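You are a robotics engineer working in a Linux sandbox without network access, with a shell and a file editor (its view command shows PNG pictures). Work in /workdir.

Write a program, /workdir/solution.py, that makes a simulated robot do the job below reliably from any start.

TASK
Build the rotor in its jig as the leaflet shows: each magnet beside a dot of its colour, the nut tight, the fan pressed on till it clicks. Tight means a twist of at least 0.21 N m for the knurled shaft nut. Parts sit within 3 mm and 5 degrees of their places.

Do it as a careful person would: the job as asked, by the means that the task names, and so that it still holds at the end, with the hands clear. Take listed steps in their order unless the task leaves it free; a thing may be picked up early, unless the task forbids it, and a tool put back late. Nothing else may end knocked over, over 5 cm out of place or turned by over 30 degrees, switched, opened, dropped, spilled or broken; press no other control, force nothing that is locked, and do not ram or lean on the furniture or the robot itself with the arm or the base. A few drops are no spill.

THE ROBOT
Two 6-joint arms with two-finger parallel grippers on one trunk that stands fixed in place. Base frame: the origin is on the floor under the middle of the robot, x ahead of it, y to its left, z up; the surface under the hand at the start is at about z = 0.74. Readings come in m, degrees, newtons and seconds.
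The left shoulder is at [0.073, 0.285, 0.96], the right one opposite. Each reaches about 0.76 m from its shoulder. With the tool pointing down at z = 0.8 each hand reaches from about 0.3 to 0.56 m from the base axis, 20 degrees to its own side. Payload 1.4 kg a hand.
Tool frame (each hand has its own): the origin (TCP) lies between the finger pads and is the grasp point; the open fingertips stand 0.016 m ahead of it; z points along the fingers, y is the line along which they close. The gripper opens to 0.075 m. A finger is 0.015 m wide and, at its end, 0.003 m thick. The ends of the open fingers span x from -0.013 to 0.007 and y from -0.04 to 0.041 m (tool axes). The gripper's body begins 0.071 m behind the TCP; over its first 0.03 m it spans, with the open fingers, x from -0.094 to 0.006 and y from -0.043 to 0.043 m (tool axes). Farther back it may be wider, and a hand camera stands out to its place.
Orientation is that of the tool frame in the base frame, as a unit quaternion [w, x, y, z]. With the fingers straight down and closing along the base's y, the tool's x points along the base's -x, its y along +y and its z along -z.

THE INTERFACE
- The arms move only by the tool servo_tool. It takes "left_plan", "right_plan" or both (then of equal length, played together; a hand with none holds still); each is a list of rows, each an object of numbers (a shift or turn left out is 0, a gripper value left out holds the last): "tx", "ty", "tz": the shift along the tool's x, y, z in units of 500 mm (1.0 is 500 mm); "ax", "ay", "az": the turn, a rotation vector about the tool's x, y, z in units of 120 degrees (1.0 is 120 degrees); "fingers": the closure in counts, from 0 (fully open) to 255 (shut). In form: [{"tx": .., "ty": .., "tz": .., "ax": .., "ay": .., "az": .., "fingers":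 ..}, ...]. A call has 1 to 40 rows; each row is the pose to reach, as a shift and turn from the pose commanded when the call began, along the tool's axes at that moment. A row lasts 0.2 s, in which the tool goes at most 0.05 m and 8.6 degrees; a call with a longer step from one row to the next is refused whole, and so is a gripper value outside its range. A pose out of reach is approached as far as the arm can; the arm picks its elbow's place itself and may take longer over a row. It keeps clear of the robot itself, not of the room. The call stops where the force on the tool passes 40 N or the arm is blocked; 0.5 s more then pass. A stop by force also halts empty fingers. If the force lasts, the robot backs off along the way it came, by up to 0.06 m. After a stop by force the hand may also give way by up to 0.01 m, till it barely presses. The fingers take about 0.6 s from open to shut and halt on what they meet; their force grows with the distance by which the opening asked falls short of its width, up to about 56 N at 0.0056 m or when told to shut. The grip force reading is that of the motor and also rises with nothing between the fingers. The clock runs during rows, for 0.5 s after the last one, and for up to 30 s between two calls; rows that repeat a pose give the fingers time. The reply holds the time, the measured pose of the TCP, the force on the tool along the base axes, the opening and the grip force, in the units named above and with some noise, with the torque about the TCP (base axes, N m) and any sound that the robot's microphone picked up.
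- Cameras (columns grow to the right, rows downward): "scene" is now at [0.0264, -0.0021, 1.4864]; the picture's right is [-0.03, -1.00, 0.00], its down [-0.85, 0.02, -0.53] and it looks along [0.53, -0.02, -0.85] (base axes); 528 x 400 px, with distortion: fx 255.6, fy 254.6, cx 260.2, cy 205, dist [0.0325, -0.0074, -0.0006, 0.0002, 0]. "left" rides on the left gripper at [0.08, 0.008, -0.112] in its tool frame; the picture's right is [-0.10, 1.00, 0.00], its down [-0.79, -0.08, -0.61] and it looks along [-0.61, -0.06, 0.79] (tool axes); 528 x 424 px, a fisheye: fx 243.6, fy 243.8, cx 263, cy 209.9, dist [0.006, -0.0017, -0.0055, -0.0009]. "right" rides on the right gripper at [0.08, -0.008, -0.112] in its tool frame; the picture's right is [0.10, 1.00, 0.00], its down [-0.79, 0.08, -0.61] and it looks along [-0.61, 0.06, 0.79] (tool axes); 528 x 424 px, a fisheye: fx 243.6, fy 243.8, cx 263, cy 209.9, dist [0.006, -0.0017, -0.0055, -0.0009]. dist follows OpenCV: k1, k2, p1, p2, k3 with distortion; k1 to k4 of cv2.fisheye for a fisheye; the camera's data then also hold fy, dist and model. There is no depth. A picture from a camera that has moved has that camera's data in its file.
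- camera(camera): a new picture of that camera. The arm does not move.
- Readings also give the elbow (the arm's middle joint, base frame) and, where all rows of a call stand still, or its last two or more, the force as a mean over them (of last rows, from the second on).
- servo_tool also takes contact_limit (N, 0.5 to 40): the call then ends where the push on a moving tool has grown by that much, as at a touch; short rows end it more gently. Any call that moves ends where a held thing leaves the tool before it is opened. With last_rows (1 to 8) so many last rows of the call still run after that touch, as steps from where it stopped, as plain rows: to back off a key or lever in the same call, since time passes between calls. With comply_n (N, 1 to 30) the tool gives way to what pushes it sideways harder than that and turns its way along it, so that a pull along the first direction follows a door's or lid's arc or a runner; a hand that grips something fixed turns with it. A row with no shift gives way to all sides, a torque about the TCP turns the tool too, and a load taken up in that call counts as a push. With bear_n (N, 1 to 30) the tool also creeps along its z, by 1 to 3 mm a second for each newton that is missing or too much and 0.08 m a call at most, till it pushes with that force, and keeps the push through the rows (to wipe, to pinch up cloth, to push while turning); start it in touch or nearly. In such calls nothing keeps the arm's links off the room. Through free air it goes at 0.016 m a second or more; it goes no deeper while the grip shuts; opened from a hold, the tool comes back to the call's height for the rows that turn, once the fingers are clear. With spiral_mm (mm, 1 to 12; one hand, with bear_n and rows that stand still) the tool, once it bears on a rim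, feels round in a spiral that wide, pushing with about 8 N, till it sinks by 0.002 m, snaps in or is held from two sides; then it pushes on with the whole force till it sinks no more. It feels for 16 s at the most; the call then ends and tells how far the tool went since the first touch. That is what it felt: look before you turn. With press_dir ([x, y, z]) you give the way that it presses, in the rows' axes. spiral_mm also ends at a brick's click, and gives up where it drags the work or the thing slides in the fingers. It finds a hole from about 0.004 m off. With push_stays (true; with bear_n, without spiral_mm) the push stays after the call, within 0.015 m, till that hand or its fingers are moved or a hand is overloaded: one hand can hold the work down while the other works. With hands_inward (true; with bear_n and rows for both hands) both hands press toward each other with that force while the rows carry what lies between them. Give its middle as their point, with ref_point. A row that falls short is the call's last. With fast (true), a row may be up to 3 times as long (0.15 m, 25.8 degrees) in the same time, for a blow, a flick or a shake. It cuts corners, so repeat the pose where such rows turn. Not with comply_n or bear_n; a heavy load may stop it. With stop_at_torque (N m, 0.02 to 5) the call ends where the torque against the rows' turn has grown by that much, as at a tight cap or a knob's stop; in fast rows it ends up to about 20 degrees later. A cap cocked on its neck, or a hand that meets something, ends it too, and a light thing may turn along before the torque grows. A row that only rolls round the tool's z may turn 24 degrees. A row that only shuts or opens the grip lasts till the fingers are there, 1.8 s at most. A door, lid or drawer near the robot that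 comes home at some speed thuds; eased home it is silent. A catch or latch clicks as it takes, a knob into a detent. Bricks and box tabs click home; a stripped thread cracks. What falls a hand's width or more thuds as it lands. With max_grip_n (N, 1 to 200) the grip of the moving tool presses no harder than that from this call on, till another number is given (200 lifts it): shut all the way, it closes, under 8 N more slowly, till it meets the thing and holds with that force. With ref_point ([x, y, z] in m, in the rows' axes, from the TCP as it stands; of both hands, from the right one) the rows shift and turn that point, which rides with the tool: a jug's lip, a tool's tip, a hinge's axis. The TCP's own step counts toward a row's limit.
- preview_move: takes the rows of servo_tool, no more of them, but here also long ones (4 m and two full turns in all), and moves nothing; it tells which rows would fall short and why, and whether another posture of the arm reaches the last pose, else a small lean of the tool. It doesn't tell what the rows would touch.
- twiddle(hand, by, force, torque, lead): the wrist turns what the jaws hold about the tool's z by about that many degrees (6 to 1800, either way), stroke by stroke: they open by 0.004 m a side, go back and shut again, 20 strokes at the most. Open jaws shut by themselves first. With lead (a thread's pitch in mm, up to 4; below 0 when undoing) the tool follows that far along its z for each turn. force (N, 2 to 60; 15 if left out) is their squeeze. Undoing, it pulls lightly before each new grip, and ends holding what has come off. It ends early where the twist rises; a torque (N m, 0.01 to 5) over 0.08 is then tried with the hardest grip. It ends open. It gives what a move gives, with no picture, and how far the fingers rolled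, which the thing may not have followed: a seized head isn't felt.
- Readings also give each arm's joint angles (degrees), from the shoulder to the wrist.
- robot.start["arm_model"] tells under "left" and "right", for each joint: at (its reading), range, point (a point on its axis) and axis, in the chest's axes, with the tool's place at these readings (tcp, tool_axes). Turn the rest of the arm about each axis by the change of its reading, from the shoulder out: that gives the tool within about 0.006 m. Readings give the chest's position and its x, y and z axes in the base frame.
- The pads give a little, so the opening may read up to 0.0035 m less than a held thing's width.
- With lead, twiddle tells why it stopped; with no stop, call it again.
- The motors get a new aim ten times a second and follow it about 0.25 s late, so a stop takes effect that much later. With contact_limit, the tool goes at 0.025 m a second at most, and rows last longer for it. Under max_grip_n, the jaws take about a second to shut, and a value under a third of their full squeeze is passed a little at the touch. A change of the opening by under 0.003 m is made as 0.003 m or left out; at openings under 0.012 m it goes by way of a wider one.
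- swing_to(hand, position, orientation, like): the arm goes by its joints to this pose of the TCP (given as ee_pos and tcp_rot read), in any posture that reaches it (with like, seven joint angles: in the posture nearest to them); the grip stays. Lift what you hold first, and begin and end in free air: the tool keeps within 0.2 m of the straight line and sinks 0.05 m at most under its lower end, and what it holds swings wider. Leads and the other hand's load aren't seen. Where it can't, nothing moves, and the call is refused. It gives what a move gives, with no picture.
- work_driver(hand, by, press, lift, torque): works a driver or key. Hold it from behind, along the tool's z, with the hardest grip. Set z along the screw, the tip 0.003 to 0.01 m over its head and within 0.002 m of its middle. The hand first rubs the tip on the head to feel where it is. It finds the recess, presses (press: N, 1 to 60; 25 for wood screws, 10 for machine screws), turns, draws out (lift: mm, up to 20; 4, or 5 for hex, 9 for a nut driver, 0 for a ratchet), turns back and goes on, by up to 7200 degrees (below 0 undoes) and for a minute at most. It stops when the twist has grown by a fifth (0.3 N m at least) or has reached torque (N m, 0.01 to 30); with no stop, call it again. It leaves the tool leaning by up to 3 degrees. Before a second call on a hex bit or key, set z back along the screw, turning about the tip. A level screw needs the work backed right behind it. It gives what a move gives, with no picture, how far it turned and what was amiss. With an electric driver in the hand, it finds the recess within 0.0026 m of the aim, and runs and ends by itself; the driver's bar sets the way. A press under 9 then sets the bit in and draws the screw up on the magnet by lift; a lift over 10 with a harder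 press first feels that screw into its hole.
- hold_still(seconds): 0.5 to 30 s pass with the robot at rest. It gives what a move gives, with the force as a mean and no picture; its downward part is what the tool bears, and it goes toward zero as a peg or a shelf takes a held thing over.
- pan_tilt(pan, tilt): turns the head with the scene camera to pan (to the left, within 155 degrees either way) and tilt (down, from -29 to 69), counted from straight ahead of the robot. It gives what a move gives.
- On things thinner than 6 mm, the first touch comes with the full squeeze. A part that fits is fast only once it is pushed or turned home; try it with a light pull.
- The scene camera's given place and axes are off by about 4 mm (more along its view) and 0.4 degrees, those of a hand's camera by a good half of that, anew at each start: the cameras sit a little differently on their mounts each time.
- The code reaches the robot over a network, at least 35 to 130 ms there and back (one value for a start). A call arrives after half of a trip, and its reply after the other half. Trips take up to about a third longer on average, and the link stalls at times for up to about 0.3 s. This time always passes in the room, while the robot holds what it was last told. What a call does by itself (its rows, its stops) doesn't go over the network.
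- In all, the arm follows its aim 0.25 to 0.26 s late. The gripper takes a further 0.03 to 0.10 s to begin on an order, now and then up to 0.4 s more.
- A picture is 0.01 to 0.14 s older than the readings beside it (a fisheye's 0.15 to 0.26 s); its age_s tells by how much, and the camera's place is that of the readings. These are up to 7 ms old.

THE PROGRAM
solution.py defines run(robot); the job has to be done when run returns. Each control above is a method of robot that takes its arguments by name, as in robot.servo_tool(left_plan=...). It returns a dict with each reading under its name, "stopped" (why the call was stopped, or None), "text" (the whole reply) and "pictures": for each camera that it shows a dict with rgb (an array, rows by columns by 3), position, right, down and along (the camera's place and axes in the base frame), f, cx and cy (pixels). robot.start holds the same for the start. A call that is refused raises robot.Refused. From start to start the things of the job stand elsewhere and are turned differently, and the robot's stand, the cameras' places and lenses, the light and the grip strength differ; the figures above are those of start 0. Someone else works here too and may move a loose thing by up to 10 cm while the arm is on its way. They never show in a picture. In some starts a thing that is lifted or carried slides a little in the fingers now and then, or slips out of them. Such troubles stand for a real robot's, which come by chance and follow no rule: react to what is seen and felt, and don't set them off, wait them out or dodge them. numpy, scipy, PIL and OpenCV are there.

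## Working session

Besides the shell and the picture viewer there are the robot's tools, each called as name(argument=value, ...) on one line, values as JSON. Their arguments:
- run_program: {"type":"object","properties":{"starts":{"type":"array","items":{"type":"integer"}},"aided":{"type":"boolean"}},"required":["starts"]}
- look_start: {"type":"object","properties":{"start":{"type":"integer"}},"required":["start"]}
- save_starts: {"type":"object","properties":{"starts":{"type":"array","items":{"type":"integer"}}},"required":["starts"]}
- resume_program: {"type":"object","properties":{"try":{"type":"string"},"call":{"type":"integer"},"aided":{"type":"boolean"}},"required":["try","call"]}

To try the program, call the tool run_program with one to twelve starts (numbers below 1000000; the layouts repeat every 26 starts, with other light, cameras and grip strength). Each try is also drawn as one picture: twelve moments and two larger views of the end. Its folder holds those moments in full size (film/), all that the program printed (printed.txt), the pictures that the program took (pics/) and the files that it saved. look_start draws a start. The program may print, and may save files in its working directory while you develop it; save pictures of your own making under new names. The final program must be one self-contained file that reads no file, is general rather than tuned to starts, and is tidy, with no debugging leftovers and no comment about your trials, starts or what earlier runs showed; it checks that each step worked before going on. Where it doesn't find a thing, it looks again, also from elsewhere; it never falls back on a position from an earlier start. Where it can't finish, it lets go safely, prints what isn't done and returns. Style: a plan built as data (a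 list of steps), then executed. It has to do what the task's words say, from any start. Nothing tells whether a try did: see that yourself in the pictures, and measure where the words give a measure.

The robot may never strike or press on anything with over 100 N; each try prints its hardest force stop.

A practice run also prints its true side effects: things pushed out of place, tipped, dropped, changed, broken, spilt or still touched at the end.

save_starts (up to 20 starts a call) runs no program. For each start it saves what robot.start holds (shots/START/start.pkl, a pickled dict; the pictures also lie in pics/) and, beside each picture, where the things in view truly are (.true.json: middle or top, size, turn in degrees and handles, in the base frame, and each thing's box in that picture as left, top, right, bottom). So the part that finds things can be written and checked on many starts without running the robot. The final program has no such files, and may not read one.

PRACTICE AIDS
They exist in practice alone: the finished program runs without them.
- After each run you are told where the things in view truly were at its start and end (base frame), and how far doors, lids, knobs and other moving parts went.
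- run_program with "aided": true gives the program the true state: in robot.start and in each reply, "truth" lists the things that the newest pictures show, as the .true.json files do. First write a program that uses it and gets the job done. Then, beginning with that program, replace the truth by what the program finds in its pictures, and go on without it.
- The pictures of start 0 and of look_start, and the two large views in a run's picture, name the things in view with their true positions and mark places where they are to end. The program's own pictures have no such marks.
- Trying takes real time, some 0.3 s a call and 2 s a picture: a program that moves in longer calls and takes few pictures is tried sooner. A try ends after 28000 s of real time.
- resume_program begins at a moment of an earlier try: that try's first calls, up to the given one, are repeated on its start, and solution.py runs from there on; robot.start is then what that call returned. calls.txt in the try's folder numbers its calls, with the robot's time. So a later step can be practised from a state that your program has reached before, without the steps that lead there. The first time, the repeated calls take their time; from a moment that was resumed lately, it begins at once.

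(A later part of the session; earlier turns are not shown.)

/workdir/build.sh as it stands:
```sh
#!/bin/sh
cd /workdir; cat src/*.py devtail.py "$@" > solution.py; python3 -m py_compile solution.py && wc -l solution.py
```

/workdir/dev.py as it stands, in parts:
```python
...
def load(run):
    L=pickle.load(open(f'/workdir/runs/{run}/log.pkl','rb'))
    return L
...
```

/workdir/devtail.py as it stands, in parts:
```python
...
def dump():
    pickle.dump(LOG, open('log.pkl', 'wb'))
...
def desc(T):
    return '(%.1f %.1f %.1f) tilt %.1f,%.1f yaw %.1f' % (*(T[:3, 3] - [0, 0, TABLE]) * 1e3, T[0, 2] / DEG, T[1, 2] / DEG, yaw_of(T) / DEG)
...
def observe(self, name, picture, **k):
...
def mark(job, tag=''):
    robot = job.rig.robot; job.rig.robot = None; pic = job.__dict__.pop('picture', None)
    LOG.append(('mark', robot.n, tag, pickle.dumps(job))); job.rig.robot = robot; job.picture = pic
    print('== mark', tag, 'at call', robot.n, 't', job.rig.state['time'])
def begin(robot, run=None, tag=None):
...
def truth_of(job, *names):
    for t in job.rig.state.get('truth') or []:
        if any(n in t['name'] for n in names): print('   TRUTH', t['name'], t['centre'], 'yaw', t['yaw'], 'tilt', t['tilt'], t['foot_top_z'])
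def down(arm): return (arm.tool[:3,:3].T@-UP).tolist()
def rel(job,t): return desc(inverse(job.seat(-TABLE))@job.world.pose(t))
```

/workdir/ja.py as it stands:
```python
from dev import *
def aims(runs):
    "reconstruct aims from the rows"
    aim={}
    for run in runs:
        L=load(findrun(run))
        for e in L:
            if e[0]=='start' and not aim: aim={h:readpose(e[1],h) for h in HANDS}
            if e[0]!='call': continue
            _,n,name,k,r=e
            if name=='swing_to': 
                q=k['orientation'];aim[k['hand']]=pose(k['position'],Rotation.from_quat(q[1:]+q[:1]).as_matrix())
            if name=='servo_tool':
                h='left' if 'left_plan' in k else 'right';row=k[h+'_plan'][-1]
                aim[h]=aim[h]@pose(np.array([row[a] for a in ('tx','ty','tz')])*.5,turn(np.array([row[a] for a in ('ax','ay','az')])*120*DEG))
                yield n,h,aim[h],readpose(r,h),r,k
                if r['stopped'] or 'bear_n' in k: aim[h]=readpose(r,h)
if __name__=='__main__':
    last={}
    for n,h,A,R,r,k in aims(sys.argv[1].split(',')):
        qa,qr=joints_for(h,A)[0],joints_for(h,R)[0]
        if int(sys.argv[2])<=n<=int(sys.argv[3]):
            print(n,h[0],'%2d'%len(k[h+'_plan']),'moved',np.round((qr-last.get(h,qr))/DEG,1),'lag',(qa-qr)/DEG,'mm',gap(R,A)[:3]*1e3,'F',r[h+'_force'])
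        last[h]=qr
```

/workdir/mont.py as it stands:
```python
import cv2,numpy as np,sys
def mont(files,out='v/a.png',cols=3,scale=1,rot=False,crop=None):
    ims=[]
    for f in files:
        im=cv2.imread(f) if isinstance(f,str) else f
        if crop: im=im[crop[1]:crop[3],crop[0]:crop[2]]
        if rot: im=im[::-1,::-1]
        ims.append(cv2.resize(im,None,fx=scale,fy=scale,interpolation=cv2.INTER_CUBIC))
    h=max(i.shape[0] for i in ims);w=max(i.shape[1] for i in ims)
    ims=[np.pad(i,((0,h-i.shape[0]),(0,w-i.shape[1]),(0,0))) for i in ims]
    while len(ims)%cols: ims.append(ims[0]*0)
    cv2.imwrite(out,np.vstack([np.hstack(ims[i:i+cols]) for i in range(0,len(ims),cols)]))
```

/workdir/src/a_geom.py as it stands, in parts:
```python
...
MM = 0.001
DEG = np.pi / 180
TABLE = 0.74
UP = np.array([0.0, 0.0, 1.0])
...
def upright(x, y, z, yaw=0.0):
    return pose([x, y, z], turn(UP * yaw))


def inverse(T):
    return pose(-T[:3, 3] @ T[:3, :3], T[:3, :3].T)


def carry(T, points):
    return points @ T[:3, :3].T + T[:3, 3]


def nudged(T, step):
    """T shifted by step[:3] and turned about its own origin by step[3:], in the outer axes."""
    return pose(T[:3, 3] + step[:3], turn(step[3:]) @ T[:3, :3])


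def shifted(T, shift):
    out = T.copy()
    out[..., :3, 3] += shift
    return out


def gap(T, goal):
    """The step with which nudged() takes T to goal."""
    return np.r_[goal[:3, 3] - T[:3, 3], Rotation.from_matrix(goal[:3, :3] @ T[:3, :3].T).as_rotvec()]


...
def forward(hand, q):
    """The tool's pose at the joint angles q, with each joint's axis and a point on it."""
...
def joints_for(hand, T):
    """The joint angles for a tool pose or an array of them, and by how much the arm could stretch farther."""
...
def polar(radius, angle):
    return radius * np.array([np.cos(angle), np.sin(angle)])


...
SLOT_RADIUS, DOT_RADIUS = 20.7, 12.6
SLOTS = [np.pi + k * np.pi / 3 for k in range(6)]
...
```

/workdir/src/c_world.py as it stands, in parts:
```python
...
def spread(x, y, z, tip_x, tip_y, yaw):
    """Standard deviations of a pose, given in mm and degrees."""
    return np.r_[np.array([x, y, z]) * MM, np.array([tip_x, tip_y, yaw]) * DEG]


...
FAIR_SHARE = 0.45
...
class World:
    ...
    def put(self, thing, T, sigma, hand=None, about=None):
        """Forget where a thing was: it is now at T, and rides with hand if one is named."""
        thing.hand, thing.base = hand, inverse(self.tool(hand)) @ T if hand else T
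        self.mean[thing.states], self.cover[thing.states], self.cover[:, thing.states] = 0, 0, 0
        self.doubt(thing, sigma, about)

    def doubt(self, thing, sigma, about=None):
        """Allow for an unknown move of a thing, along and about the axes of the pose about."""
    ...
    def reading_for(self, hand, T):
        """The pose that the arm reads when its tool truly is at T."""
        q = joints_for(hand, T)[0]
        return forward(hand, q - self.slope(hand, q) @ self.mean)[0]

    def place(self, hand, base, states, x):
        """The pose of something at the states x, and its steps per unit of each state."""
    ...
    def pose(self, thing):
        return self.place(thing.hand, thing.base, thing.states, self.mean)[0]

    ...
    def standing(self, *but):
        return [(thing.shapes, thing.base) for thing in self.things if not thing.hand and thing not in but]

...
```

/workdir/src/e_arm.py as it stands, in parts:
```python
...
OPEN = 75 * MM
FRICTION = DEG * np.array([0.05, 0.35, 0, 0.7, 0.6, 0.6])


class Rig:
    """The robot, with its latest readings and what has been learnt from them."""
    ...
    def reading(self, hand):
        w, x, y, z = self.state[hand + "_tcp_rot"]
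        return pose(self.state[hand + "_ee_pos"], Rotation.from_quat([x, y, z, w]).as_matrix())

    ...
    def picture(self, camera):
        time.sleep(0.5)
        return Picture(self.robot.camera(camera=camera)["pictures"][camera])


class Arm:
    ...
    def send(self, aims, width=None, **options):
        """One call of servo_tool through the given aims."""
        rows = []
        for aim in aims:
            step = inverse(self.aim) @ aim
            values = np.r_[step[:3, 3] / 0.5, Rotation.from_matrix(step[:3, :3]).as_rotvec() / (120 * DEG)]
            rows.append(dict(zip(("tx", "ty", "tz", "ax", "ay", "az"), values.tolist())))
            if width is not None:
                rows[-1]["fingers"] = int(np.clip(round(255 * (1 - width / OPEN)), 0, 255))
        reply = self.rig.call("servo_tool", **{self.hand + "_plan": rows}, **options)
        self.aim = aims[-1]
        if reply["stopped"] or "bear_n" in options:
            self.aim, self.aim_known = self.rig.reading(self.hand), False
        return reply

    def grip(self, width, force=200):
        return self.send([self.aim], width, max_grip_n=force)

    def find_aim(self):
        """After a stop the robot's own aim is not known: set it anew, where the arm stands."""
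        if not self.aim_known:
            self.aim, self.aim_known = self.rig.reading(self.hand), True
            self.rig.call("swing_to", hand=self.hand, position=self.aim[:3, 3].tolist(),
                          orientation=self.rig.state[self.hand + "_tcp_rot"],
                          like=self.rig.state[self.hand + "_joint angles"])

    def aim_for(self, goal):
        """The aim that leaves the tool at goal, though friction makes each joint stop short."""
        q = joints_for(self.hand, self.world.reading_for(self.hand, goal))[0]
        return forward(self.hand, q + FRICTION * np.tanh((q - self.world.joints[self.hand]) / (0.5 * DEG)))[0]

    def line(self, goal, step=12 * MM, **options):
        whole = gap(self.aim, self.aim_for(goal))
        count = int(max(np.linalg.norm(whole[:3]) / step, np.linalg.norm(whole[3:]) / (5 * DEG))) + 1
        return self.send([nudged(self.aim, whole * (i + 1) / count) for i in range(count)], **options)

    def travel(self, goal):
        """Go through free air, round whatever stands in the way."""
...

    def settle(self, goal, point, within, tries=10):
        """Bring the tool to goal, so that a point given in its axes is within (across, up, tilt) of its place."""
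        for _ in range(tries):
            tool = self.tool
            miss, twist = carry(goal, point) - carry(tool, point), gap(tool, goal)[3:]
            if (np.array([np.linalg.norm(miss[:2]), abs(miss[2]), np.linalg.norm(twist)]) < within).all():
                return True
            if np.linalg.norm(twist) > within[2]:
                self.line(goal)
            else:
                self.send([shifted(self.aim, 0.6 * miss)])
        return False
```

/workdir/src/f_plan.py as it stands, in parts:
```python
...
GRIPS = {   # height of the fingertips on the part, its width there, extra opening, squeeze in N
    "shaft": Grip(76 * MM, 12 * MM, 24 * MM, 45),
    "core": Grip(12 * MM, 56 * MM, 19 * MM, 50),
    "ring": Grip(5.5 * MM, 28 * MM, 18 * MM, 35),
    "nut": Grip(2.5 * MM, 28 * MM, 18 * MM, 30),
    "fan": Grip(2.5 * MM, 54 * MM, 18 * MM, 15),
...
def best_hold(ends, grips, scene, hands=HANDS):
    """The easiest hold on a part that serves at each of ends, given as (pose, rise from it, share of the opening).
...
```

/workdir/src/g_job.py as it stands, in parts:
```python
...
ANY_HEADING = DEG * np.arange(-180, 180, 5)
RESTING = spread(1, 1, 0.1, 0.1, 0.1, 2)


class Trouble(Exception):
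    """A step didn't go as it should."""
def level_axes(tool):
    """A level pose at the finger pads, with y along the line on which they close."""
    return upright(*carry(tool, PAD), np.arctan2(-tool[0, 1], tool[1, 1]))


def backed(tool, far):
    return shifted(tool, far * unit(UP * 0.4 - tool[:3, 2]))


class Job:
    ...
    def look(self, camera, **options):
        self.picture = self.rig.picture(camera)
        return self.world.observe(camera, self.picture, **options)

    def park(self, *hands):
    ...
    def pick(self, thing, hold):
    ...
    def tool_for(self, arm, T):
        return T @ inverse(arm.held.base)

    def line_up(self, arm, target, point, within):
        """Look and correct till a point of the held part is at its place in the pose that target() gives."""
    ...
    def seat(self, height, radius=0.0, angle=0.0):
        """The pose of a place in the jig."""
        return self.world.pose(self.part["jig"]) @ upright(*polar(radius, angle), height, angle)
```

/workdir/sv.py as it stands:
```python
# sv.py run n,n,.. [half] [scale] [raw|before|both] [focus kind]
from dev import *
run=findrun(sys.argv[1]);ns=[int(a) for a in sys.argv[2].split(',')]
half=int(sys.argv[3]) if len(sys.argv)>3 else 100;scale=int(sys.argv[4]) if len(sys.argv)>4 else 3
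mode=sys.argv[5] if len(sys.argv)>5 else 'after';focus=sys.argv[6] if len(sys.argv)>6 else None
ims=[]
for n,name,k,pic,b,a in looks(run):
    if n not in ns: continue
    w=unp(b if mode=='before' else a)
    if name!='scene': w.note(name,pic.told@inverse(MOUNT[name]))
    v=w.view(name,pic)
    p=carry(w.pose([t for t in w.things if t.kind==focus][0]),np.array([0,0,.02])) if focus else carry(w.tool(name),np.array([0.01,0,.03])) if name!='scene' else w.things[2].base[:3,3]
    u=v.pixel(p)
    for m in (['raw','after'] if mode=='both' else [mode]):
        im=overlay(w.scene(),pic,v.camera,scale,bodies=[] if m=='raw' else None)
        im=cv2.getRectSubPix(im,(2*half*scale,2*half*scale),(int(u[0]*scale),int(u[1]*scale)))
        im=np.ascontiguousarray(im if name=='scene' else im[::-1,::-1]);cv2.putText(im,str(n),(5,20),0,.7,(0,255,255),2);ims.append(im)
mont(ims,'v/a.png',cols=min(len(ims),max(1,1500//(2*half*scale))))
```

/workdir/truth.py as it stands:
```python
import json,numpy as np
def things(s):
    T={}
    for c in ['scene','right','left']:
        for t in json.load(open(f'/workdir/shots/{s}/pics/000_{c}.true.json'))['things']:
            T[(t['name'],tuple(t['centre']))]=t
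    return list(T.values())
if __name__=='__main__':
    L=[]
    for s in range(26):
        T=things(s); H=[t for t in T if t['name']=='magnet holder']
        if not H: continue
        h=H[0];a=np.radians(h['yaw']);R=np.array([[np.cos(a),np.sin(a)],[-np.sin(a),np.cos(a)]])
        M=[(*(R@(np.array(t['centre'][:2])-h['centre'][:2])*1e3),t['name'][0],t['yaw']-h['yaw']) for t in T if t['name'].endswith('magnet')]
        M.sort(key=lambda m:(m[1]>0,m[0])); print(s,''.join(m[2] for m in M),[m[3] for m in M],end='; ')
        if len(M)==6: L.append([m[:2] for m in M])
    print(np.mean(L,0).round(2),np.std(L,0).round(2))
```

```bash
cd /workdir && python3 - <<'E'
s=open('src/e_arm.py').read()
s=s.replace('''FRICTION = DEG * np.array([0.05, 0.35, 0, 0.7, 0.6, 0.6])
''','''FRICTION = DEG * np.array([0.05, 0.35, 0, 0.7, 0.6, 0.6])
STIFFNESS = np.array([80, 80, 80, 10, 10, 10])
WEIGHT = {"shaft": 1.2, "core": 3.2, "ring": 0.9, "nut": 0.4}
''')
s=s.replace('''        if reply["stopped"] or "bear_n" in options:
            self.aim, self.aim_known = self.rig.reading(self.hand), False
        return reply
''','''        if reply["stopped"] or "bear_n" in options:
            for arm in self.rig.arms.values():
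                arm.aim, arm.aim_known = self.rig.reading(arm.hand), False
        return reply
''')
s=s.replace('''        """The aim that leaves the tool at goal, though friction makes each joint stop short."""
        q = joints_for(self.hand, self.world.reading_for(self.hand, goal))[0]
        return forward(self.hand, q + FRICTION * np.tanh((q - self.world.joints[self.hand]) / (0.5 * DEG)))[0]
''','''        """The aim that leaves the tool at goal, though each joint stops short by friction and sags under a load."""
        q = joints_for(self.hand, self.world.reading_for(self.hand, goal))[0]
        T, axes, points = forward(self.hand, q)
        weight = WEIGHT.get(self.held.kind, 0) if self.held else 0
        sag = weight * (np.cross(T[:3, 3] - points, UP) * axes).sum(1) / STIFFNESS
        return forward(self.hand, q + sag + FRICTION * np.tanh((q - self.world.joints[self.hand]) / (0.5 * DEG)))[0]
''')
a=s.index('    def settle(')
s=s[:a]+'''    def settle(self, goal, point, within, tries=10):
        """Bring the tool to goal, so that a point given in its axes is within (across, up, tilt) of its place."""
        for attempt in range(tries):
            tool = self.tool
            miss, twist = carry(goal, point) - carry(tool, point), gap(tool, goal)[3:]
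            off = np.array([np.linalg.norm(miss[:2]), abs(miss[2]), np.linalg.norm(twist)])
            if (off < within).all():
                return True
            if attempt == 0 and (off > [3 * MM, 4 * MM, 1.5 * DEG]).any():
                self.line(goal)
            else:
                twist *= 0.7 * (off[2] > 0.8 * within[2])
                self.send([nudged(self.aim, np.r_[0.6 * miss - np.cross(twist, tool[:3, :3] @ point), twist])] * 2)
        return False
'''
s=s.replace("return self.send([nudged(self.aim, whole * (i + 1) / count) for i in range(count)], **options)","return self.send([nudged(self.aim, whole * min((i + 1) / count, 1)) for i in range(count + 2)], **options)")
open('src/e_arm.py','w').write(s)
s=open('src/g_job.py').read()
s=s.replace('''        self.picture = self.rig.picture(camera)
        return self.world.observe(camera, self.picture, **options)
''','''        """Take a picture and learn from it; a held part may have shifted in the fingers since the last."""
        self.picture, held = self.rig.picture(camera), camera in self.arms and self.arms[camera].held
        for slip in (1, 6):
            if held:
                self.world.doubt(held, slip * SLIP, level_axes(self.arms[camera].tool))
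            shares = self.world.observe(camera, self.picture, **options)
            if not held or shares.get(held, 0) > FAIR_SHARE:
                break
        return shares
''')
s=s.replace('''RESTING = spread(1, 1, 0.1, 0.1, 0.1, 2)
''','''RESTING = spread(1, 1, 0.1, 0.1, 0.1, 2)
SLIP = spread(0.5, 0.1, 0.5, 0.2, 1.5, 0.7)
''')
open('src/g_job.py','w').write(s)
E
cat > x3.py <<'E'
def run(robot):
    job=begin(robot,'014_start9','hover');w=job.world
    try:
        co=job.part['core'];arm=job.arms['right'];job.arms['left'].aim_known=arm.aim_known=False
        arm.find_aim();arm.line(shifted(arm.tool,UP*8*MM))
        job.line_up(arm,lambda:job.seat(135*MM),np.zeros(3),(.6*MM,1.5*MM,.7*DEG))
        job.look(arm.hand);print(rel(job,co));truth_of(job,'core')
        for z in (110,85,62):
            r=arm.line(job.tool_for(arm,job.seat(z*MM)),4*MM,contact_limit=12);job.look(arm.hand)
            print(rel(job,co));truth_of(job,'core','collared')
        arm.grip(75*MM);arm.held=None
        w.put(co,job.seat(54*MM),spread(.7,.7,3,1,1,3))
        job.look(arm.hand);print(rel(job,co));truth_of(job,'core','collared')
        arm.line(shifted(backed(arm.tool,.06),UP*.02));job.look(arm.hand);print(rel(job,co));print(rel(job,job.part['shaft']));truth_of(job,'core','collared');mark(job,'core')
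    except Exception: traceback.print_exc()
    dump()
E
./build.sh x3.py
```

```text
1246 solution.py
```

resume_program(try="014_start9", call=137, aided=true)

```text
start 9: the program ran to its end; ended at 206 s after 43 calls; force stops 0; side effects: none; picture: runs/016_start9/film.png
truly, at the start (base frame, m): collared shaft middle [0.519, 0.345, 0.797], turned -77.0 degrees; slotted core middle [0.424, 0.107, 0.756], turned -126.0 degrees; brass end ring middle [0.643, 0.009, 0.747], turned -53.0 degrees; red magnet middle [0.394, -0.132, 0.761], turned -84.0 degrees; blue magnet middle [0.399, -0.179, 0.761], turned -84.0 degrees; red magnet middle [0.404, -0.225, 0.761], turned -84.0 degrees; blue magnet middle [0.442, -0.127, 0.761], turned -84.0 degrees; red magnet middle [0.447, -0.174, 0.761], turned -84.0 degrees; blue magnet middle [0.452, -0.22, 0.761], turned -84.0 degrees; knurled shaft nut middle [0.51, -0.173, 0.746], turned -123.0 degrees; cooling fan middle [0.57, -0.314, 0.747], turned 54.0 degrees; shaft holder middle [0.605, 0.14, 0.754], turned -90.0 degrees; magnet holder middle [0.423, -0.176, 0.747], turned -84.0 degrees
truly, at the end (base frame, m): collared shaft middle [0.535, 0.0, 0.814], turned -90.0 degrees; slotted core middle [0.535, 0.0, 0.811], turned -90.0 degrees; brass end ring middle [0.643, 0.009, 0.747], turned -53.0 degrees; red magnet middle [0.394, -0.132, 0.761], turned -84.0 degrees; blue magnet middle [0.399, -0.179, 0.761], turned -84.0 degrees; red magnet middle [0.404, -0.225, 0.761], turned -84.0 degrees; blue magnet middle [0.442, -0.127, 0.761], turned -84.0 degrees; red magnet middle [0.447, -0.174, 0.761], turned -84.0 degrees; blue magnet middle [0.452, -0.22, 0.761], turned -84.0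 degrees; knurled shaft nut middle [0.51, -0.173, 0.746], turned -123.0 degrees; cooling fan middle [0.57, -0.314, 0.747], turned 54.0 degrees; shaft holder middle [0.605, 0.14, 0.754], turned -90.0 degrees; magnet holder middle [0.423, -0.176, 0.747], turned -84.0 degrees; leaflet middle [0.802, -0.08, 0.873], turned -91.0 degrees
right 0.1s [-0.44 -0.34 -0.85 -0.07  0.15 -0.  ] ji74 st89 co70 sh80 ri87 held core [-0.18 -0.12  0.12 -0.    0.04 -0.02]
 #169 settle 3 calls True [-0.43  0.14  0.42] [-0.15 -0.03  0.24]
 #170 look right 0.1s [ 0.08  0.08 -0.13  0.01  0.    0.  ] ji77 st87 co70 sh82 ri92 held core [-0.07 -0.07  0.02 -0.01 -0.03 -0.1 ]
(0.0 0.2 134.2) tilt 0.1,0.0 yaw -0.3
   TRUTH slotted core [0.534, 0.001, 0.891] yaw -91.0 tilt 0 [0.875, 0.907]
 #171 send r {'contact_limit': np.int64(12)} t 194.7 F [3.2, 2.3, -3.7] M [-0.05, 0.07, 0.0] w 55.4 g 49.2 None []
 #172 look right 0.1s [-0.35 -0.11 -0.2  -0.03  0.06 -0.  ] ji75 st90 co73 sh60 ri91 held core [-0.01 -0.05  0.03 -0.02 -0.01  0.09]
(4.0 2.7 117.7) tilt -1.0,-0.6 yaw 0.0
   TRUTH collared shaft [0.536, 0.0, 0.814] yaw -90.0 tilt 1 [0.756, 0.872]
   TRUTH slotted core [0.538, 0.003, 0.874] yaw -90.0 tilt 1 [0.858, 0.891]
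 #173 send r {'contact_limit': np.int64(12)} t 197.8 F [-0.3, -0.4, -3.1] M [-0.06, 0.06, -0.02] w 55.4 g 49.3 None []
 #174 look right 0.1s [ 0.06  0.11  0.87  0.07 -0.09  0.03] ji70 st81 co70 sh57 ri89 held core [-0.08 -0.02  0.04  0.04 -0.04 -0.  ]
(2.7 2.9 98.0) tilt -0.9,-0.7 yaw 0.1
   TRUTH collared shaft [0.536, 0.001, 0.814] yaw -90.0 tilt 2 [0.756, 0.872]
   TRUTH slotted core [0.536, 0.003, 0.855] yaw -90.0 tilt 1 [0.839, 0.872]
 #175 send r {'contact_limit': np.int64(12)} t 200.9 F [-2.2, -1.5, 5.2] M [-0.12, 0.27, -0.02] w 55.4 g 49.6 None []
 #176 look right 0.1s [ 0.27 -0.24  1.17  0.07 -0.13  0.01] ji70 st82 co74 sh45 ri93 held core [-0.1  -0.06  0.   -0.2   0.31 -0.04]
(2.7 1.3 78.4) tilt -0.6,-0.2 yaw -0.0
   TRUTH collared shaft [0.536, 0.001, 0.814] yaw -90.0 tilt 2 [0.756, 0.872]
   TRUTH slotted core [0.536, 0.001, 0.836] yaw -90.0 tilt 1 [0.819, 0.852]
 #177 send r {'max_grip_n': np.int64(200)} t 202.6 F [-2.6, -2.0, 0.8] M [0.01, 0.02, -0.01] w 75.1 g 0.2 None []
 #178 look right 0.2s [-0.47  0.74  0.41  0.03 -0.01  0.06] ji74 st87 co73 sh38 ri97
(0.6 -0.7 54.3) tilt 0.2,-0.2 yaw -0.0
   TRUTH collared shaft [0.535, 0.0, 0.814] yaw -90.0 tilt 0 [0.757, 0.871]
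   TRUTH slotted core [0.535, -0.001, 0.811] yaw -90.0 tilt 0 [0.795, 0.827]
 #180 look right 0.2s [ 0.26 -0.93 -0.69 -0.12  0.04 -0.11] ji83 st86 co79 sh43 ri92
(0.7 -0.5 54.3) tilt 0.2,-0.3 yaw -0.0
(0.6 -0.2 17.8) tilt -0.0,-0.1 yaw -0.5
   TRUTH collared shaft [0.535, 0.0, 0.814] yaw -90.0 tilt 0 [0.757, 0.871]
   TRUTH slotted core [0.535, 0.0, 0.811] yaw -90.0 tilt 0 [0.795, 0.827]
== mark core at call 180 t 205.7
```

```bash
cd /workdir && cat runs/016_start9/printed.txt | cut -c1-220 | head -22
```

```text
 #140 look right 0.1s [-0.04 -1.38 -1.26 -0.25  0.12 -0.08] ji81 st88 co70 sh81 ri93 held core [-0.62 -0.34  0.23  0.04 -0.07  0.04]
 #149 settle 9 calls True [-0.11  0.43  0.47] [-0.04 -0.19  0.03]
 #150 look right 0.1s [ 0.47 -0.6   0.48 -0.   -0.06 -0.1 ] ji75 st87 co70 sh79 ri92 held core [-0.55 -0.31  0.23  0.02 -0.02 -0.01]
 #160 settle 10 calls False [-1.84 -0.77 -1.31] [-0.26  0.21  0.12]
 #161 look right 0.1s [ 0.17 -0.14  0.49  0.   -0.04 -0.  ] ji75 st94 co69 sh80 ri90 held core [-0.38 -0.21  0.12 -0.07  0.13 -0.12]
 #165 settle 4 calls True [0.12 0.19 1.45] [-0.04 -0.06  0.26]
 #166 look right 0.1s [-0.44 -0.34 -0.85 -0.07  0.15 -0.  ] ji74 st89 co70 sh80 ri87 held core [-0.18 -0.12  0.12 -0.    0.04 -0.02]
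 #169 settle 3 calls True [-0.43  0.14  0.42] [-0.15 -0.03  0.24]
 #170 look right 0.1s [ 0.08  0.08 -0.13  0.01  0.    0.  ] ji77 st87 co70 sh82 ri92 held core [-0.07 -0.07  0.02 -0.01 -0.03 -0.1 ]
(0.0 0.2 134.2) tilt 0.1,0.0 yaw -0.3
   TRUTH slotted core [0.534, 0.001, 0.891] yaw -91.0 tilt 0 [0.875, 0.907]
 #171 send r {'contact_limit': np.int64(12)} t 194.7 F [3.2, 2.3, -3.7] M [-0.05, 0.07, 0.0] w 55.4 g 49.2 None []
 #172 look right 0.1s [-0.35 -0.11 -0.2  -0.03  0.06 -0.  ] ji75 st90 co73 sh60 ri91 held core [-0.01 -0.05  0.03 -0.02 -0.01  0.09]
(4.0 2.7 117.7) tilt -1.0,-0.6 yaw 0.0
   TRUTH collared shaft [0.536, 0.0, 0.814] yaw -90.0 tilt 1 [0.756, 0.872]
   TRUTH slotted core [0.538, 0.003, 0.874] yaw -90.0 tilt 1 [0.858, 0.891]
 #173 send r {'contact_limit': np.int64(12)} t 197.8 F [-0.3, -0.4, -3.1] M [-0.06, 0.06, -0.02] w 55.4 g 49.3 None []
 #174 look right 0.1s [ 0.06  0.11  0.87  0.07 -0.09  0.03] ji70 st81 co70 sh57 ri89 held core [-0.08 -0.02  0.04  0.04 -0.04 -0.  ]
(2.7 2.9 98.0) tilt -0.9,-0.7 yaw 0.1
   TRUTH collared shaft [0.536, 0.001, 0.814] yaw -90.0 tilt 2 [0.756, 0.872]
   TRUTH slotted core [0.536, 0.003, 0.855] yaw -90.0 tilt 1 [0.839, 0.872]
 #175 send r {'contact_limit': np.int64(12)} t 200.9 F [-2.2, -1.5, 5.2] M [-0.12, 0.27, -0.02] w 55.4 g 49.6 None []
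```

```bash
cd /workdir && cat t8.py; cat fitdims.py | head -50
```

```text
from dev import *
import truth
ROUND=DEG*np.arange(-180,180,5)
def desc(h,ends):
    if h.hand is None: return '--------'
    T=[e[0]@h.tool for e in ends];hd=lambda T:round(np.arctan2(-T[0,1],T[1,1])/DEG)
    return f"{h.hand[0]}{'f' if h.grip.width<.006 else ''}{h.cost:.0f}(p{round(np.arccos(-T[0][2,2])/DEG)},{','.join(str(hd(t)) for t in T)})"
for s in range(26):
    if s==23: continue
    t=time.time();L=layout(s);J=L[0][1];out=[]
    sc=lambda skip:[(SHAPES[k],T) for k,T in L if k not in skip]
    P=dict(L);at=lambda z,r=0,a=0:J@upright(r*np.cos(a),r*np.sin(a),z*MM,a)
    e=[(P['shaft'],.01,1),(at(5.5),.04,1)];out.append('sh '+desc(best_hold(e,[(GRIPS['shaft'],ROUND)],sc(['shaft'])),e))
    st=[(SHAPES['shaft'],at(5.5))]
    e=[(P['core'],.01,1),(at(42),.088,.5)];out.append('co '+desc(best_hold(e,[(GRIPS['core'],ROUND)],sc(['shaft','core'])+st),e))
    st+=[(SHAPES['core'],at(42))]
    for i,a in enumerate(SLOTS):
        c=['red','blue'][i%2];R=[]
        for k,T in L:
            if k==c:
              for flip in (0,np.pi):
                e=[(T,.02,1),(swung(at(58,.0207,a),at(58,.0207,a)[:3,3],flip),.025,.5)]
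                h=best_hold(e,[(GRIPS['edges'],[0,np.pi]),(GRIPS['faces'],[np.pi/2,-np.pi/2])],[(SHAPES[k2],T2) for k2,T2 in L if T2 is not T and k2 not in('shaft','core')]+st);R.append((h.cost,desc(h,e)))
        out.append(min(R)[1]+'/%d'%sum(r[0]<np.inf for r in R))
    for k in ('ring','nut','fan'):
        e=[(P[k],.01,1)];out.append(k[0]+' '+desc(best_hold(e,[(GRIPS[k],ROUND)],sc(['shaft','core',k])+st),e))
    print(s,'%.0fs'%(time.time()-t),' '.join(out))
from dev import *
from scipy.spatial import cKDTree
def rawedges(scene,C,pic,k,spacing=3.5):
    shapes,T=scene[k];local=(C[:3,3]-T[:3,3])@T[:3,:3];step=np.linalg.norm(local-shapes[0].middle)*spacing/pic.f
    return step,local
def dimjac(O,scene,pert,eps):
    """pixels per unit of each dim"""
    J=np.zeros((len(O.point),len(pert)))
    for k in set(O.body):
        step,local=rawedges(scene,O.camera,O.picture,k);m=O.body==k
        E=lambda sc:carry(sc[k][1],np.vstack([s.edges(local,step) for s in sc[k][0] if s.outline])[:,:3])
        e=E(scene);i=cKDTree(e).query(O.point[m])[1]
        for j,sc in enumerate(pert):
            e2=E(sc)
            if len(e2)==len(e): J[m,j]=((e2[i]-e[i])*O.normal[m]).sum(1)*O.picture.f/O.distance[m]/eps
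    return J
```

```bash
cd /workdir && cat > x5.py <<'E'
def magnet(job,k,limit=None):
    w=job.world;co=job.part['core'];a=SLOTS[k]
    slot=lambda z,flip: w.pose(co)@upright(*polar(SLOT_RADIUS*MM,a),z,a+flip)
    opts=[]
    for m in job.magnets:
        if m.kind==job.dots[k] and m.base[2,3]<TABLE+.02:
            for flip in (0,np.pi):
                h=best_hold([(w.pose(m),.02,1),(slot(16*MM,flip),.025,.5)],[(GRIPS['edges'],[0,np.pi]),(GRIPS['faces'],[np.pi/2,-np.pi/2])],w.standing(m))
                opts.append((h.cost,h,m,flip))
    c,hold,m,flip=min(opts,key=lambda o:o[0]);print('MAGNET',k,hold[:3],np.arccos(-hold.tool[2,2])/DEG)
    job.pick(m,hold);arm=job.arms[hold.hand];job.look(arm.hand)
    arm.travel(job.tool_for(arm,slot(44*MM,flip)))
    job.line_up(arm,lambda:slot(35*MM,flip),np.zeros(3),(.6*MM,1.5*MM,.8*DEG));mark(job,'hover%d'%k)
    r=lambda: print(desc(inverse(slot(-TABLE,flip))@w.pose(m)),[(t['centre'],t['yaw'],t['tilt']) for t in job.rig.state['truth'] if ' magnet' in t['name'] and t['centre'][2]>.8])
    job.look(arm.hand);r()
    arm.send([arm.aim],bear_n=4,spiral_mm=3,press_dir=down(arm));job.look(arm.hand);r()
    if (inverse(slot(0,flip))@w.pose(m))[2,3]>28*MM: raise Trouble('not in')
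    arm.grip(hold.grip.width+7*MM);arm.held=None
    w.put(m,slot(0,flip),spread(.3,.3,.3,.3,.3,1))
    arm.find_aim();arm.line(backed(arm.tool,.04));job.look(arm.hand);r();mark(job,'mag%d'%k)
def run(robot):
    job=begin(robot,'016_start9','core');w=job.world
    try:
        for k in (0,1): magnet(job,k)
    except Exception: traceback.print_exc()
    dump()
E
./build.sh x5.py
```

```text
1256 solution.py
```

resume_program(try="016_start9", call=180, aided=true)

```text
start 9: the program ran to its end; ended at 304 s after 67 calls; force stops 0; side effects: mr magnet1 is still touched; picture: runs/017_start9/film.png
truly, at the start (base frame, m): collared shaft middle [0.519, 0.345, 0.797], turned -77.0 degrees; slotted core middle [0.424, 0.107, 0.756], turned -126.0 degrees; brass end ring middle [0.643, 0.009, 0.747], turned -53.0 degrees; red magnet middle [0.394, -0.132, 0.761], turned -84.0 degrees; blue magnet middle [0.399, -0.179, 0.761], turned -84.0 degrees; red magnet middle [0.404, -0.225, 0.761], turned -84.0 degrees; blue magnet middle [0.442, -0.127, 0.761], turned -84.0 degrees; red magnet middle [0.447, -0.174, 0.761], turned -84.0 degrees; blue magnet middle [0.452, -0.22, 0.761], turned -84.0 degrees; knurled shaft nut middle [0.51, -0.173, 0.746], turned -123.0 degrees; cooling fan middle [0.57, -0.314, 0.747], turned 54.0 degrees; shaft holder middle [0.605, 0.14, 0.754], turned -90.0 degrees; magnet holder middle [0.423, -0.176, 0.747], turned -84.0 degrees
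truly, at the end (base frame, m): collared shaft middle [0.534, -0.001, 0.814], turned -89.0 degrees; slotted core middle [0.534, -0.001, 0.811], turned -90.0 degrees; brass end ring middle [0.643, 0.009, 0.747], turned -53.0 degrees; red magnet middle [0.514, -0.001, 0.81], turned -90.0 degrees; blue magnet middle [0.519, -0.02, 0.842], turned -30.0 degrees; blue magnet middle [0.442, -0.127, 0.761], turned -84.0 degrees; knurled shaft nut middle [0.51, -0.173, 0.746], turned -123.0 degrees; magnet holder middle [0.423, -0.176, 0.747], turned -84.0 degrees; shaft holder middle [0.605, 0.14, 0.754], turned -90.0 degrees; leaflet middle [0.802, -0.08, 0.873], turned -91.0 degrees
] M [0.02, 0.03, 0.01] w 27.8 g 0.0 None []
 #224 look right 0.1s [-0.14  0.81 -0.12  0.2   0.02 -0.02] ho95 ji65 fa100 co36 sh50 ri56 nu84 bl73 re48 bl63 re76 bl66
 #226 look right 0.2s [ 0.23  1.14  1.16  0.11 -0.22  0.12] ho92 ji54 st29 fa96 co57 ri60 nu75 bl73 re58 bl28 re70 bl66
 #230 settle 4 calls True [-0.09  0.1   0.63] [ 0.18  0.04 -0.01]
 #231 look right 0.1s [-0.42 -0.04 -0.08 -0.05  0.05  0.03] ho95 ji60 st40 fa88 co57 ri58 nu80 bl80 re58 bl16 re79 bl52
 #232 send r {'max_grip_n': np.int64(35)} t 272.5 F [0.6, 0.7, -0.9] M [-0.01, -0.01, -0.01] w 15.1 g 34.8 None []
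 #234 look right 0.1s [-0.02 -0.05 -0.39  0.03 -0.01 -0.06] ho94 ji67 st35 fa92 co48 sh17 ri59 nu72 bl92 re51 bl39 bl67 held blue [ 2.18  0.36 -0.17  0.42 -3.38  0.14]
 #237 look right 0.1s [ 1.55 -1.31  1.02 -0.03 -0.22 -0.3 ] ji75 st83 co69 sh24 ri85 re10 bl81 held blue [ 0.04 -0.11 -0.14  0.4  -0.28 -0.09]
 #238 settle 1 calls True [-0.35  0.13  1.05] [-0.11 -0.06  0.09]
 #239 look right 0.1s [-0.29 -0.03 -0.14 -0.03  0.07 -0.02] ji62 st91 co61 sh32 ri88 re20 bl94 held blue [ 0.29  0.21 -0.36  1.18 -0.86  0.04]
 #243 settle 4 calls True [-0.57  0.1   0.11] [-0.18  0.17  0.08]
 #244 look right 0.2s [ 0.03  0.34  0.38  0.08 -0.01  0.01] ji69 st91 co67 sh26 ri92 re20 bl88 held blue [-0.2  -0.37  0.11 -0.73  0.38  0.19]
 #244 settle 0 calls True [-0.24 -0.22 -0.  ] [ 0.56 -0.27 -0.17]
== mark hover1 at call 244 t 284.6
 #245 look right 0.1s [ 0.11 -0.18  0.05  0.    0.   -0.03] ji66 st91 co71 sh23 ri91 re20 bl86 held blue [ 0.   -0.04  0.07  0.06 -0.14  0.21]
(0.3 0.1 35.0) tilt 0.5,0.1 yaw 0.4 [([0.515, 0.0, 0.811], -90.0, 0), ([0.525, -0.019, 0.848], -30.0, 5)]
 #246 send r {'bear_n': np.int64(4), 'spiral_mm': np.int64(3), 'press_dir': 1} t 303.6 F [1.5, -0.2, 8.6] M [-0.06, 0.03, -0.04] w 15.1 g 35.2 None ['the right tool went since the first touch: [-0.0021, 0.002, -0.0005]']
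 #247 look right 0.1s [ 0.98 -0.51  1.03  0.02 -0.17 -0.11] ji65 st87 co48 sh19 ri85 bl69 held blue [-0.24 -0.37  0.18 -0.19  0.06  0.22]
(-2.9 3.8 29.7) tilt 1.0,0.8 yaw 1.2 [([0.514, -0.001, 0.811], -90.0, 2), ([0.519, -0.02, 0.842], -30.0, 7)]
Traceback (most recent call last):
  File "solution.py", line 1254, in run
    for k in (0,1): magnet(job,k)
                    ~~~~~~^^^^^^^
  File "solution.py", line 1247, in magnet
    if (inverse(slot(0,flip))@w.pose(m))[2,3]>28*MM: raise Trouble('not in')
                                                     ^^^^^^^^^^^^^^^^^^^^^^^
<run_path>.Trouble: not in
```

```bash
cd /workdir && cat runs/017_start9/printed.txt | cut -c1-260 | head -24
```

```text
MAGNET 0 (np.float64(4.790533757064202), 'right', Grip(tips=0.02, width=0.016, room=0.012, force=35)) 29.99999999999999
 #181 send r {'max_grip_n': np.int64(200)} t 207.8 F [-0.3, 0.6, -1.9] M [0.03, -0.04, 0.0] w 28.4 g 0.0 None []
 #183 look right 0.2s [ 0.05  0.9  -0.18  0.1   0.07  0.16] ho95 ji74 st62 fa96 co64 sh40 nu75 re57 bl46 re81 bl39 re81 bl82
 #185 look right 0.1s [ 0.47 -0.15  1.72 -0.   -0.32 -0.04] ho92 ji72 st58 fa92 re65 bl54 re92 bl32 re57 bl63
 #187 settle 2 calls True [-0.85 -0.03 -0.94] [0.39 0.31 0.11]
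 #188 look right 0.1s [ 0.1   0.04  0.36  0.02 -0.05 -0.01] ho92 ji65 st58 fa92 re68 bl48 re100 bl37 re62 bl63
 #189 send r {'max_grip_n': np.int64(35)} t 217.1 F [-1.0, -0.3, 0.4] M [-0.04, -0.04, -0.01] w 14.8 g 33.5 None []
 #191 look right 0.1s [-0.37 -0.51 -0.64 -0.04  0.1  -0.08] ho95 ji69 st52 fa96 co100 sh60 nu80 re88 bl46 re100 re60 bl71 held red [ 2.68  0.54  0.03  0.62 -3.71  0.06]
 #195 look right 0.2s [ 0.98 -0.63  1.31  0.06 -0.18 -0.1 ] ho96 ji73 st90 fa91 co84 sh35 nu94 re86 bl86 held red [ 0.14  0.03 -0.51 -0.01 -1.23  0.03]
 #205 settle 10 calls False [1.74 0.78 1.84] [-0.16 -0.37 -0.04]
 #206 look right 0.2s [-0.5   0.52 -0.85 -0.02  0.08  0.08] ho96 ji68 st92 fa95 co82 sh37 nu94 re97 bl77 held red [-1.06 -0.05  0.05 -0.04  1.1  -0.01]
 #207 settle 1 calls True [0.01 0.51 0.11] [ 0.22 -0.19  0.13]
 #208 look right 0.1s [ 0.73 -0.99 -0.04 -0.05 -0.05 -0.12] ho96 ji74 st82 fa91 co79 sh36 nu97 re95 bl78 held red [ 0.14 -0.04  0.25 -0.   -0.72  0.04]
 #214 settle 6 calls True [-0.43  0.38 -0.62] [-0.05  0.09  0.07]
== mark hover0 at call 214 t 242.7
 #215 look right 0.1s [ 0.18  0.54  1.36  0.1  -0.13  0.03] ho96 ji71 st89 fa90 co82 sh34 nu94 re93 bl78 held red [-0.93 -0.02  0.   -0.02  0.93 -0.07]
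(-0.0 0.5 36.4) tilt 0.7,-0.1 yaw 0.0 [([0.515, 0.0, 0.848], -90.0, 5)]
 #216 send r {'bear_n': np.int64(4), 'spiral_mm': np.int64(3), 'press_dir': 1} t 254.4 F [-1.1, 0.4, 3.5] M [-0.06, -0.07, 0.0] w 14.8 g 33.5 stopped in row 1 (right hand): it sank and bears again, or is held from two sides; the commanded pose is now the measu
 #217 look right 0.1s [-0.74  1.22  0.46  0.04 -0.01  0.18] ho96 ji75 st88 fa93 co75 sh26 nu97 re91 bl76 held red [-0.37 -0.08  0.33  0.01  0.28 -0.24]
(1.3 -0.2 25.4) tilt 1.5,-0.7 yaw 0.2 [([0.517, -0.001, 0.837], -90.0, 8)]
 #218 send r {'max_grip_n': np.int64(200)} t 256.0 F [1.8, 0.9, 0.2] M [-0.02, 0.07, 0.0] w 22.9 g 0.0 None []
 #221 look right 0.2s [ 1.08 -1.77 -1.12 -0.12  0.03 -0.24] ho97 ji70 st89 fa100 co75 sh37 nu94 re0 bl77 re90
(-0.0 -0.0 0.0) tilt 0.0,0.0 yaw 0.0 [([0.515, 0.0, 0.811], -90.0, 0)]
== mark mag0 at call 221 t 258.5
```

```bash
cd /workdir && python3 sv.py 017 231,234,245,247 58 3 both; python3 - <<'E'
from dev import *
for e in load('017_start9'):
    if e[0]=='call' and e[4].get('pictures'): print(e[1],[(t['name'][0],t['centre'],t['yaw'],t['tilt']) for t in e[4]['truth'] if ' magnet' in t['name'] and (t['tilt'] or t['centre'][2]>.762)])
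E
```

```text
183 []
185 []
188 []
191 [('r', [0.393, -0.133, 0.778], -83.0, 0)]
195 [('r', [0.512, -0.002, 0.857], -90.0, 4)]
206 [('r', [0.511, -0.001, 0.845], -90.0, 6)]
208 [('r', [0.515, -0.002, 0.846], -91.0, 4)]
215 [('r', [0.515, 0.0, 0.848], -90.0, 5)]
217 [('r', [0.517, -0.001, 0.837], -90.0, 8)]
221 [('r', [0.515, 0.0, 0.811], -90.0, 0)]
224 []
226 []
231 []
234 [('b', [0.397, -0.18, 0.78], -85.0, 0)]
237 [('r', [0.515, 0.0, 0.811], -90.0, 0), ('b', [0.523, -0.024, 0.855], -31.0, 4)]
239 [('r', [0.515, 0.0, 0.811], -90.0, 0), ('b', [0.524, -0.02, 0.846], -30.0, 4)]
244 [('r', [0.515, 0.0, 0.811], -90.0, 0), ('b', [0.525, -0.019, 0.848], -30.0, 5)]
245 [('r', [0.515, 0.0, 0.811], -90.0, 0), ('b', [0.524, -0.019, 0.847], -30.0, 5)]
247 [('r', [0.514, -0.001, 0.81], -90.0, 2), ('b', [0.519, -0.02, 0.842], -30.0, 7)]
```

View /workdir/v/a.png

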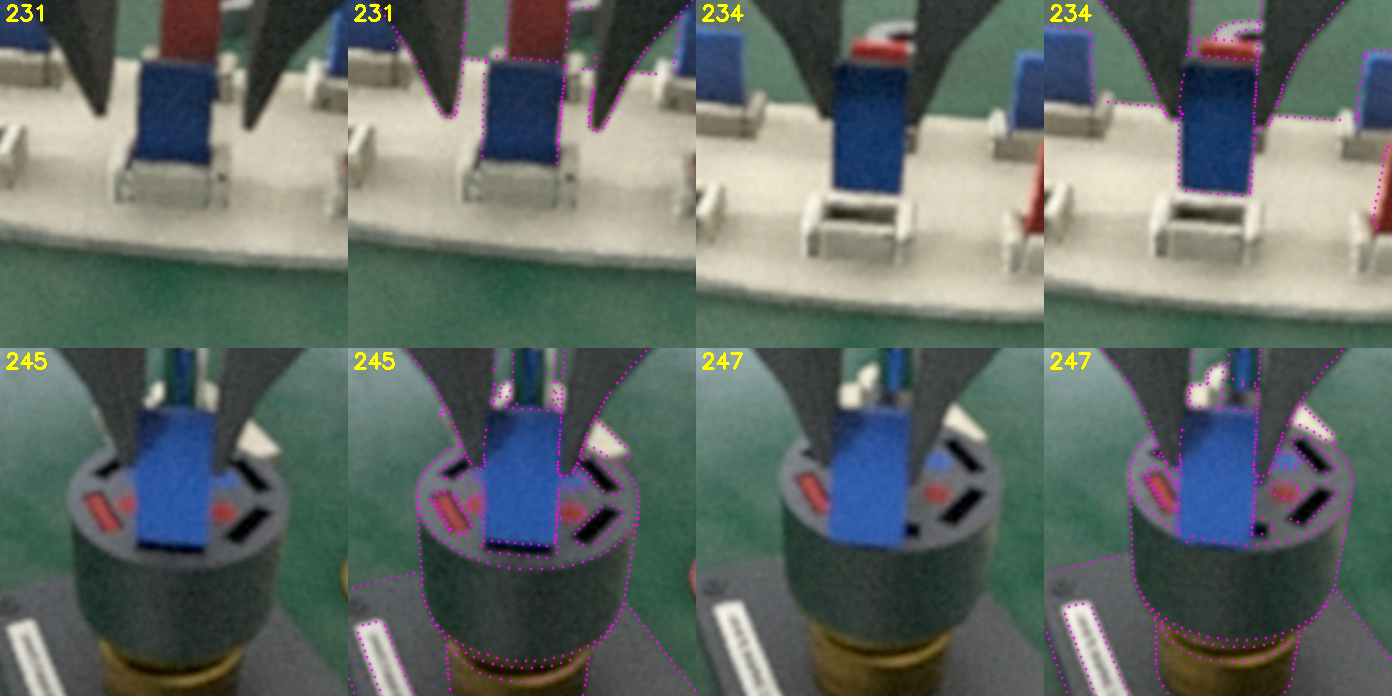

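```bash
cd /workdir && cat > ja2.py <<'E'
from ja import *
def J(r,h):
    a=np.array(r[h+'_joint angles']);return a[[0,1,3,4,5,6]]
last=None
for n,h,A,R,r,k in aims(['015_start1']):
    qa=joints_for(h,A)[0]/DEG;qi=joints_for(h,R)[0]/DEG;q=J(r,h)
    s=np.sign(qi*q);
    if n>9 and n<34: print(n,'ABCDEF'[(n-10)%6],len(k[h+'_plan']),'aimstep',(qa-la)[1:4],'moved',(q*s-last)[1:4],'lag',(qa-q*s)[1:4],'ik-read',(qi-q*s)[1:4],gap(R,A)[:3]*1e3)
    last=q*s;la=qa
print(qi,q)
E
python3 ja2.py
```

```text
10 A 4 aimstep [ 0.37 -0.14  1.2 ] moved [ 0.7 -1.   1.2] lag [ 0.69 -0.87  0.78] ik-read [ 0.06 -0.1   0.07] [ 0.31  2.   -2.34]
11 B 22 aimstep [-2.87  3.57 -2.27] moved [-2.3  3.1 -1.6] lag [ 0.12 -0.39  0.11] ik-read [-0.08  0.08 -0.05] [ 0.71 -0.44  0.65]
12 C 14 aimstep [ 3.88 -7.24  4.46] moved [ 3.7 -6.3  4.4] lag [ 0.31 -1.33  0.16] ik-read [-0.03 -0.05  0.  ] [ 2.81 -1.64  4.16]
13 D 12 aimstep [-2.76  5.55 -5.17] moved [-2.1  4.4 -4.6] lag [-0.35 -0.18 -0.41] ik-read [-0.04 -0.01  0.05] [ 1.77 -2.3   4.61]
14 E 4 aimstep [ 1.41 -2.59  2.5 ] moved [ 0.8 -2.6  1.5] lag [ 0.26 -0.18  0.59] ik-read [-0.04 -0.07  0.01] [-1.18  1.69 -2.94]
15 F 8 aimstep [-1.22  1.87 -0.32] moved [-1.   1.7  0.1] lag [ 0.04 -0.01  0.17] ik-read [-0.11  0.12 -0.12] [-0.51  0.73 -1.14]
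16 A 4 aimstep [ 2.39 -3.76  2.37] moved [ 2.3 -3.8  2.3] lag [0.13 0.03 0.24] ik-read [-0.04  0.07 -0.17] [-0.7   1.54 -1.99]
17 B 22 aimstep [-2.67  5.29 -3.64] moved [-2.3  5.2 -3.2] lag [-0.25  0.13 -0.2 ] ik-read [ 0.05 -0.05 -0.04] [ 0.1  -0.21  2.17]
18 C 14 aimstep [ 2.09 -4.8   3.14] moved [ 1.4 -2.9  2.3] lag [ 0.44 -1.78  0.64] ik-read [ 0.    0.08 -0.11] [ 2.66 -1.23  5.57]
19 D 12 aimstep [ 0.01  0.35 -1.03] moved [ 0.7 -2.3  0.1] lag [-0.25  0.88 -0.49] ik-read [ 0.01 -0.02 -0.04] [-1.4  -0.65 -2.22]
20 E 4 aimstep [0.02 0.34 0.41] moved [-0.1  1.2 -0.2] lag [-0.13  0.01  0.11] ik-read [-0.   -0.03 -0.  ] [-0.85 -0.66  0.76]
21 F 8 aimstep [-2.39  4.53 -3.13] moved [-2.5  5.  -2.8] lag [-0.02 -0.46 -0.22] ik-read [ 0.01 -0.01 -0.01] [ 2.04 -1.13  3.52]
22 A 4 aimstep [ 3.39 -5.59  4.36] moved [ 3.5 -7.   4.5] lag [-0.13  0.95 -0.36] ik-read [-0.07  0.07 -0.08] [-1.83  0.02 -4.28]
23 B 22 aimstep [-1.86  2.91 -2.5 ] moved [-1.9  3.9 -2.8] lag [-0.09 -0.04 -0.06] ik-read [-0.12  0.23 -0.18] [ 0.19 -0.56  1.11]
24 C 14 aimstep [-2.99  5.59 -3.63] moved [-2.9  6.1 -3.6] lag [-0.18 -0.56 -0.09] ik-read [-0.1   0.07 -0.08] [ 2.36 -0.36  4.58]
25 D 12 aimstep [ 0.56 -1.67  2.17] moved [ 0.  -1.1  0.8] lag [ 0.38 -1.13  1.28] ik-read [ 0.12 -0.21  0.13] [-1.42  0.77  1.11]
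26 E 4 aimstep [ 3.38 -6.08  2.94] moved [ 3.7 -7.4  3.9] lag [0.07 0.2  0.32] ik-read [-0.06  0.13 -0.07] [-0.46  2.55 -2.02]
27 F 8 aimstep [-1.37  1.8  -0.51] moved [-1.2  2.4 -0.2] lag [-0.11 -0.4   0.  ] ik-read [ 0.01 -0.1   0.19] [ 1.57 -0.94  3.18]
28 A 4 aimstep [-1.8   3.7  -3.93] moved [-1.5  3.2 -3.3] lag [-0.4   0.1  -0.63] ik-read [ 0.01 -0.07  0.06] [ 2.53 -0.29  4.42]
29 B 22 aimstep [ 3.3  -5.73  5.12] moved [ 2.9 -6.1  4.6] lag [-0.01  0.48 -0.11] ik-read [-0.18  0.45 -0.28] [-0.6   0.73 -1.94]
30 C 14 aimstep [-0.7   1.31 -2.02] moved [-0.5  1.  -2.1] lag [-0.2   0.79 -0.03] ik-read [-0.04  0.16 -0.1 ] [-1.07  2.5  -2.28]
31 D 12 aimstep [-0.18 -0.51  1.1 ] moved [-0.1 -0.1  0.7] lag [-0.28  0.38  0.37] ik-read [ 0.08 -0.12  0.15] [-1.7   2.22  0.49]
32 E 4 aimstep [ 0.68 -1.04  0.76] moved [ 0.1 -0.5  0.5] lag [ 0.3  -0.16  0.63] ik-read [-0.03  0.11 -0.11] [-1.77  0.9  -2.67]
33 F 8 aimstep [-0.58  1.81 -1.61] moved [-0.2  1.4 -1. ] lag [-0.08  0.25  0.02] ik-read [ 0.04 -0.05  0.06] [ 0.01  1.43 -0.41]
[-35.66  54.83  38.97  55.19  67.57 -32.28] [ 35.7  54.8  38.9  55.2 112.5  32.3]
```

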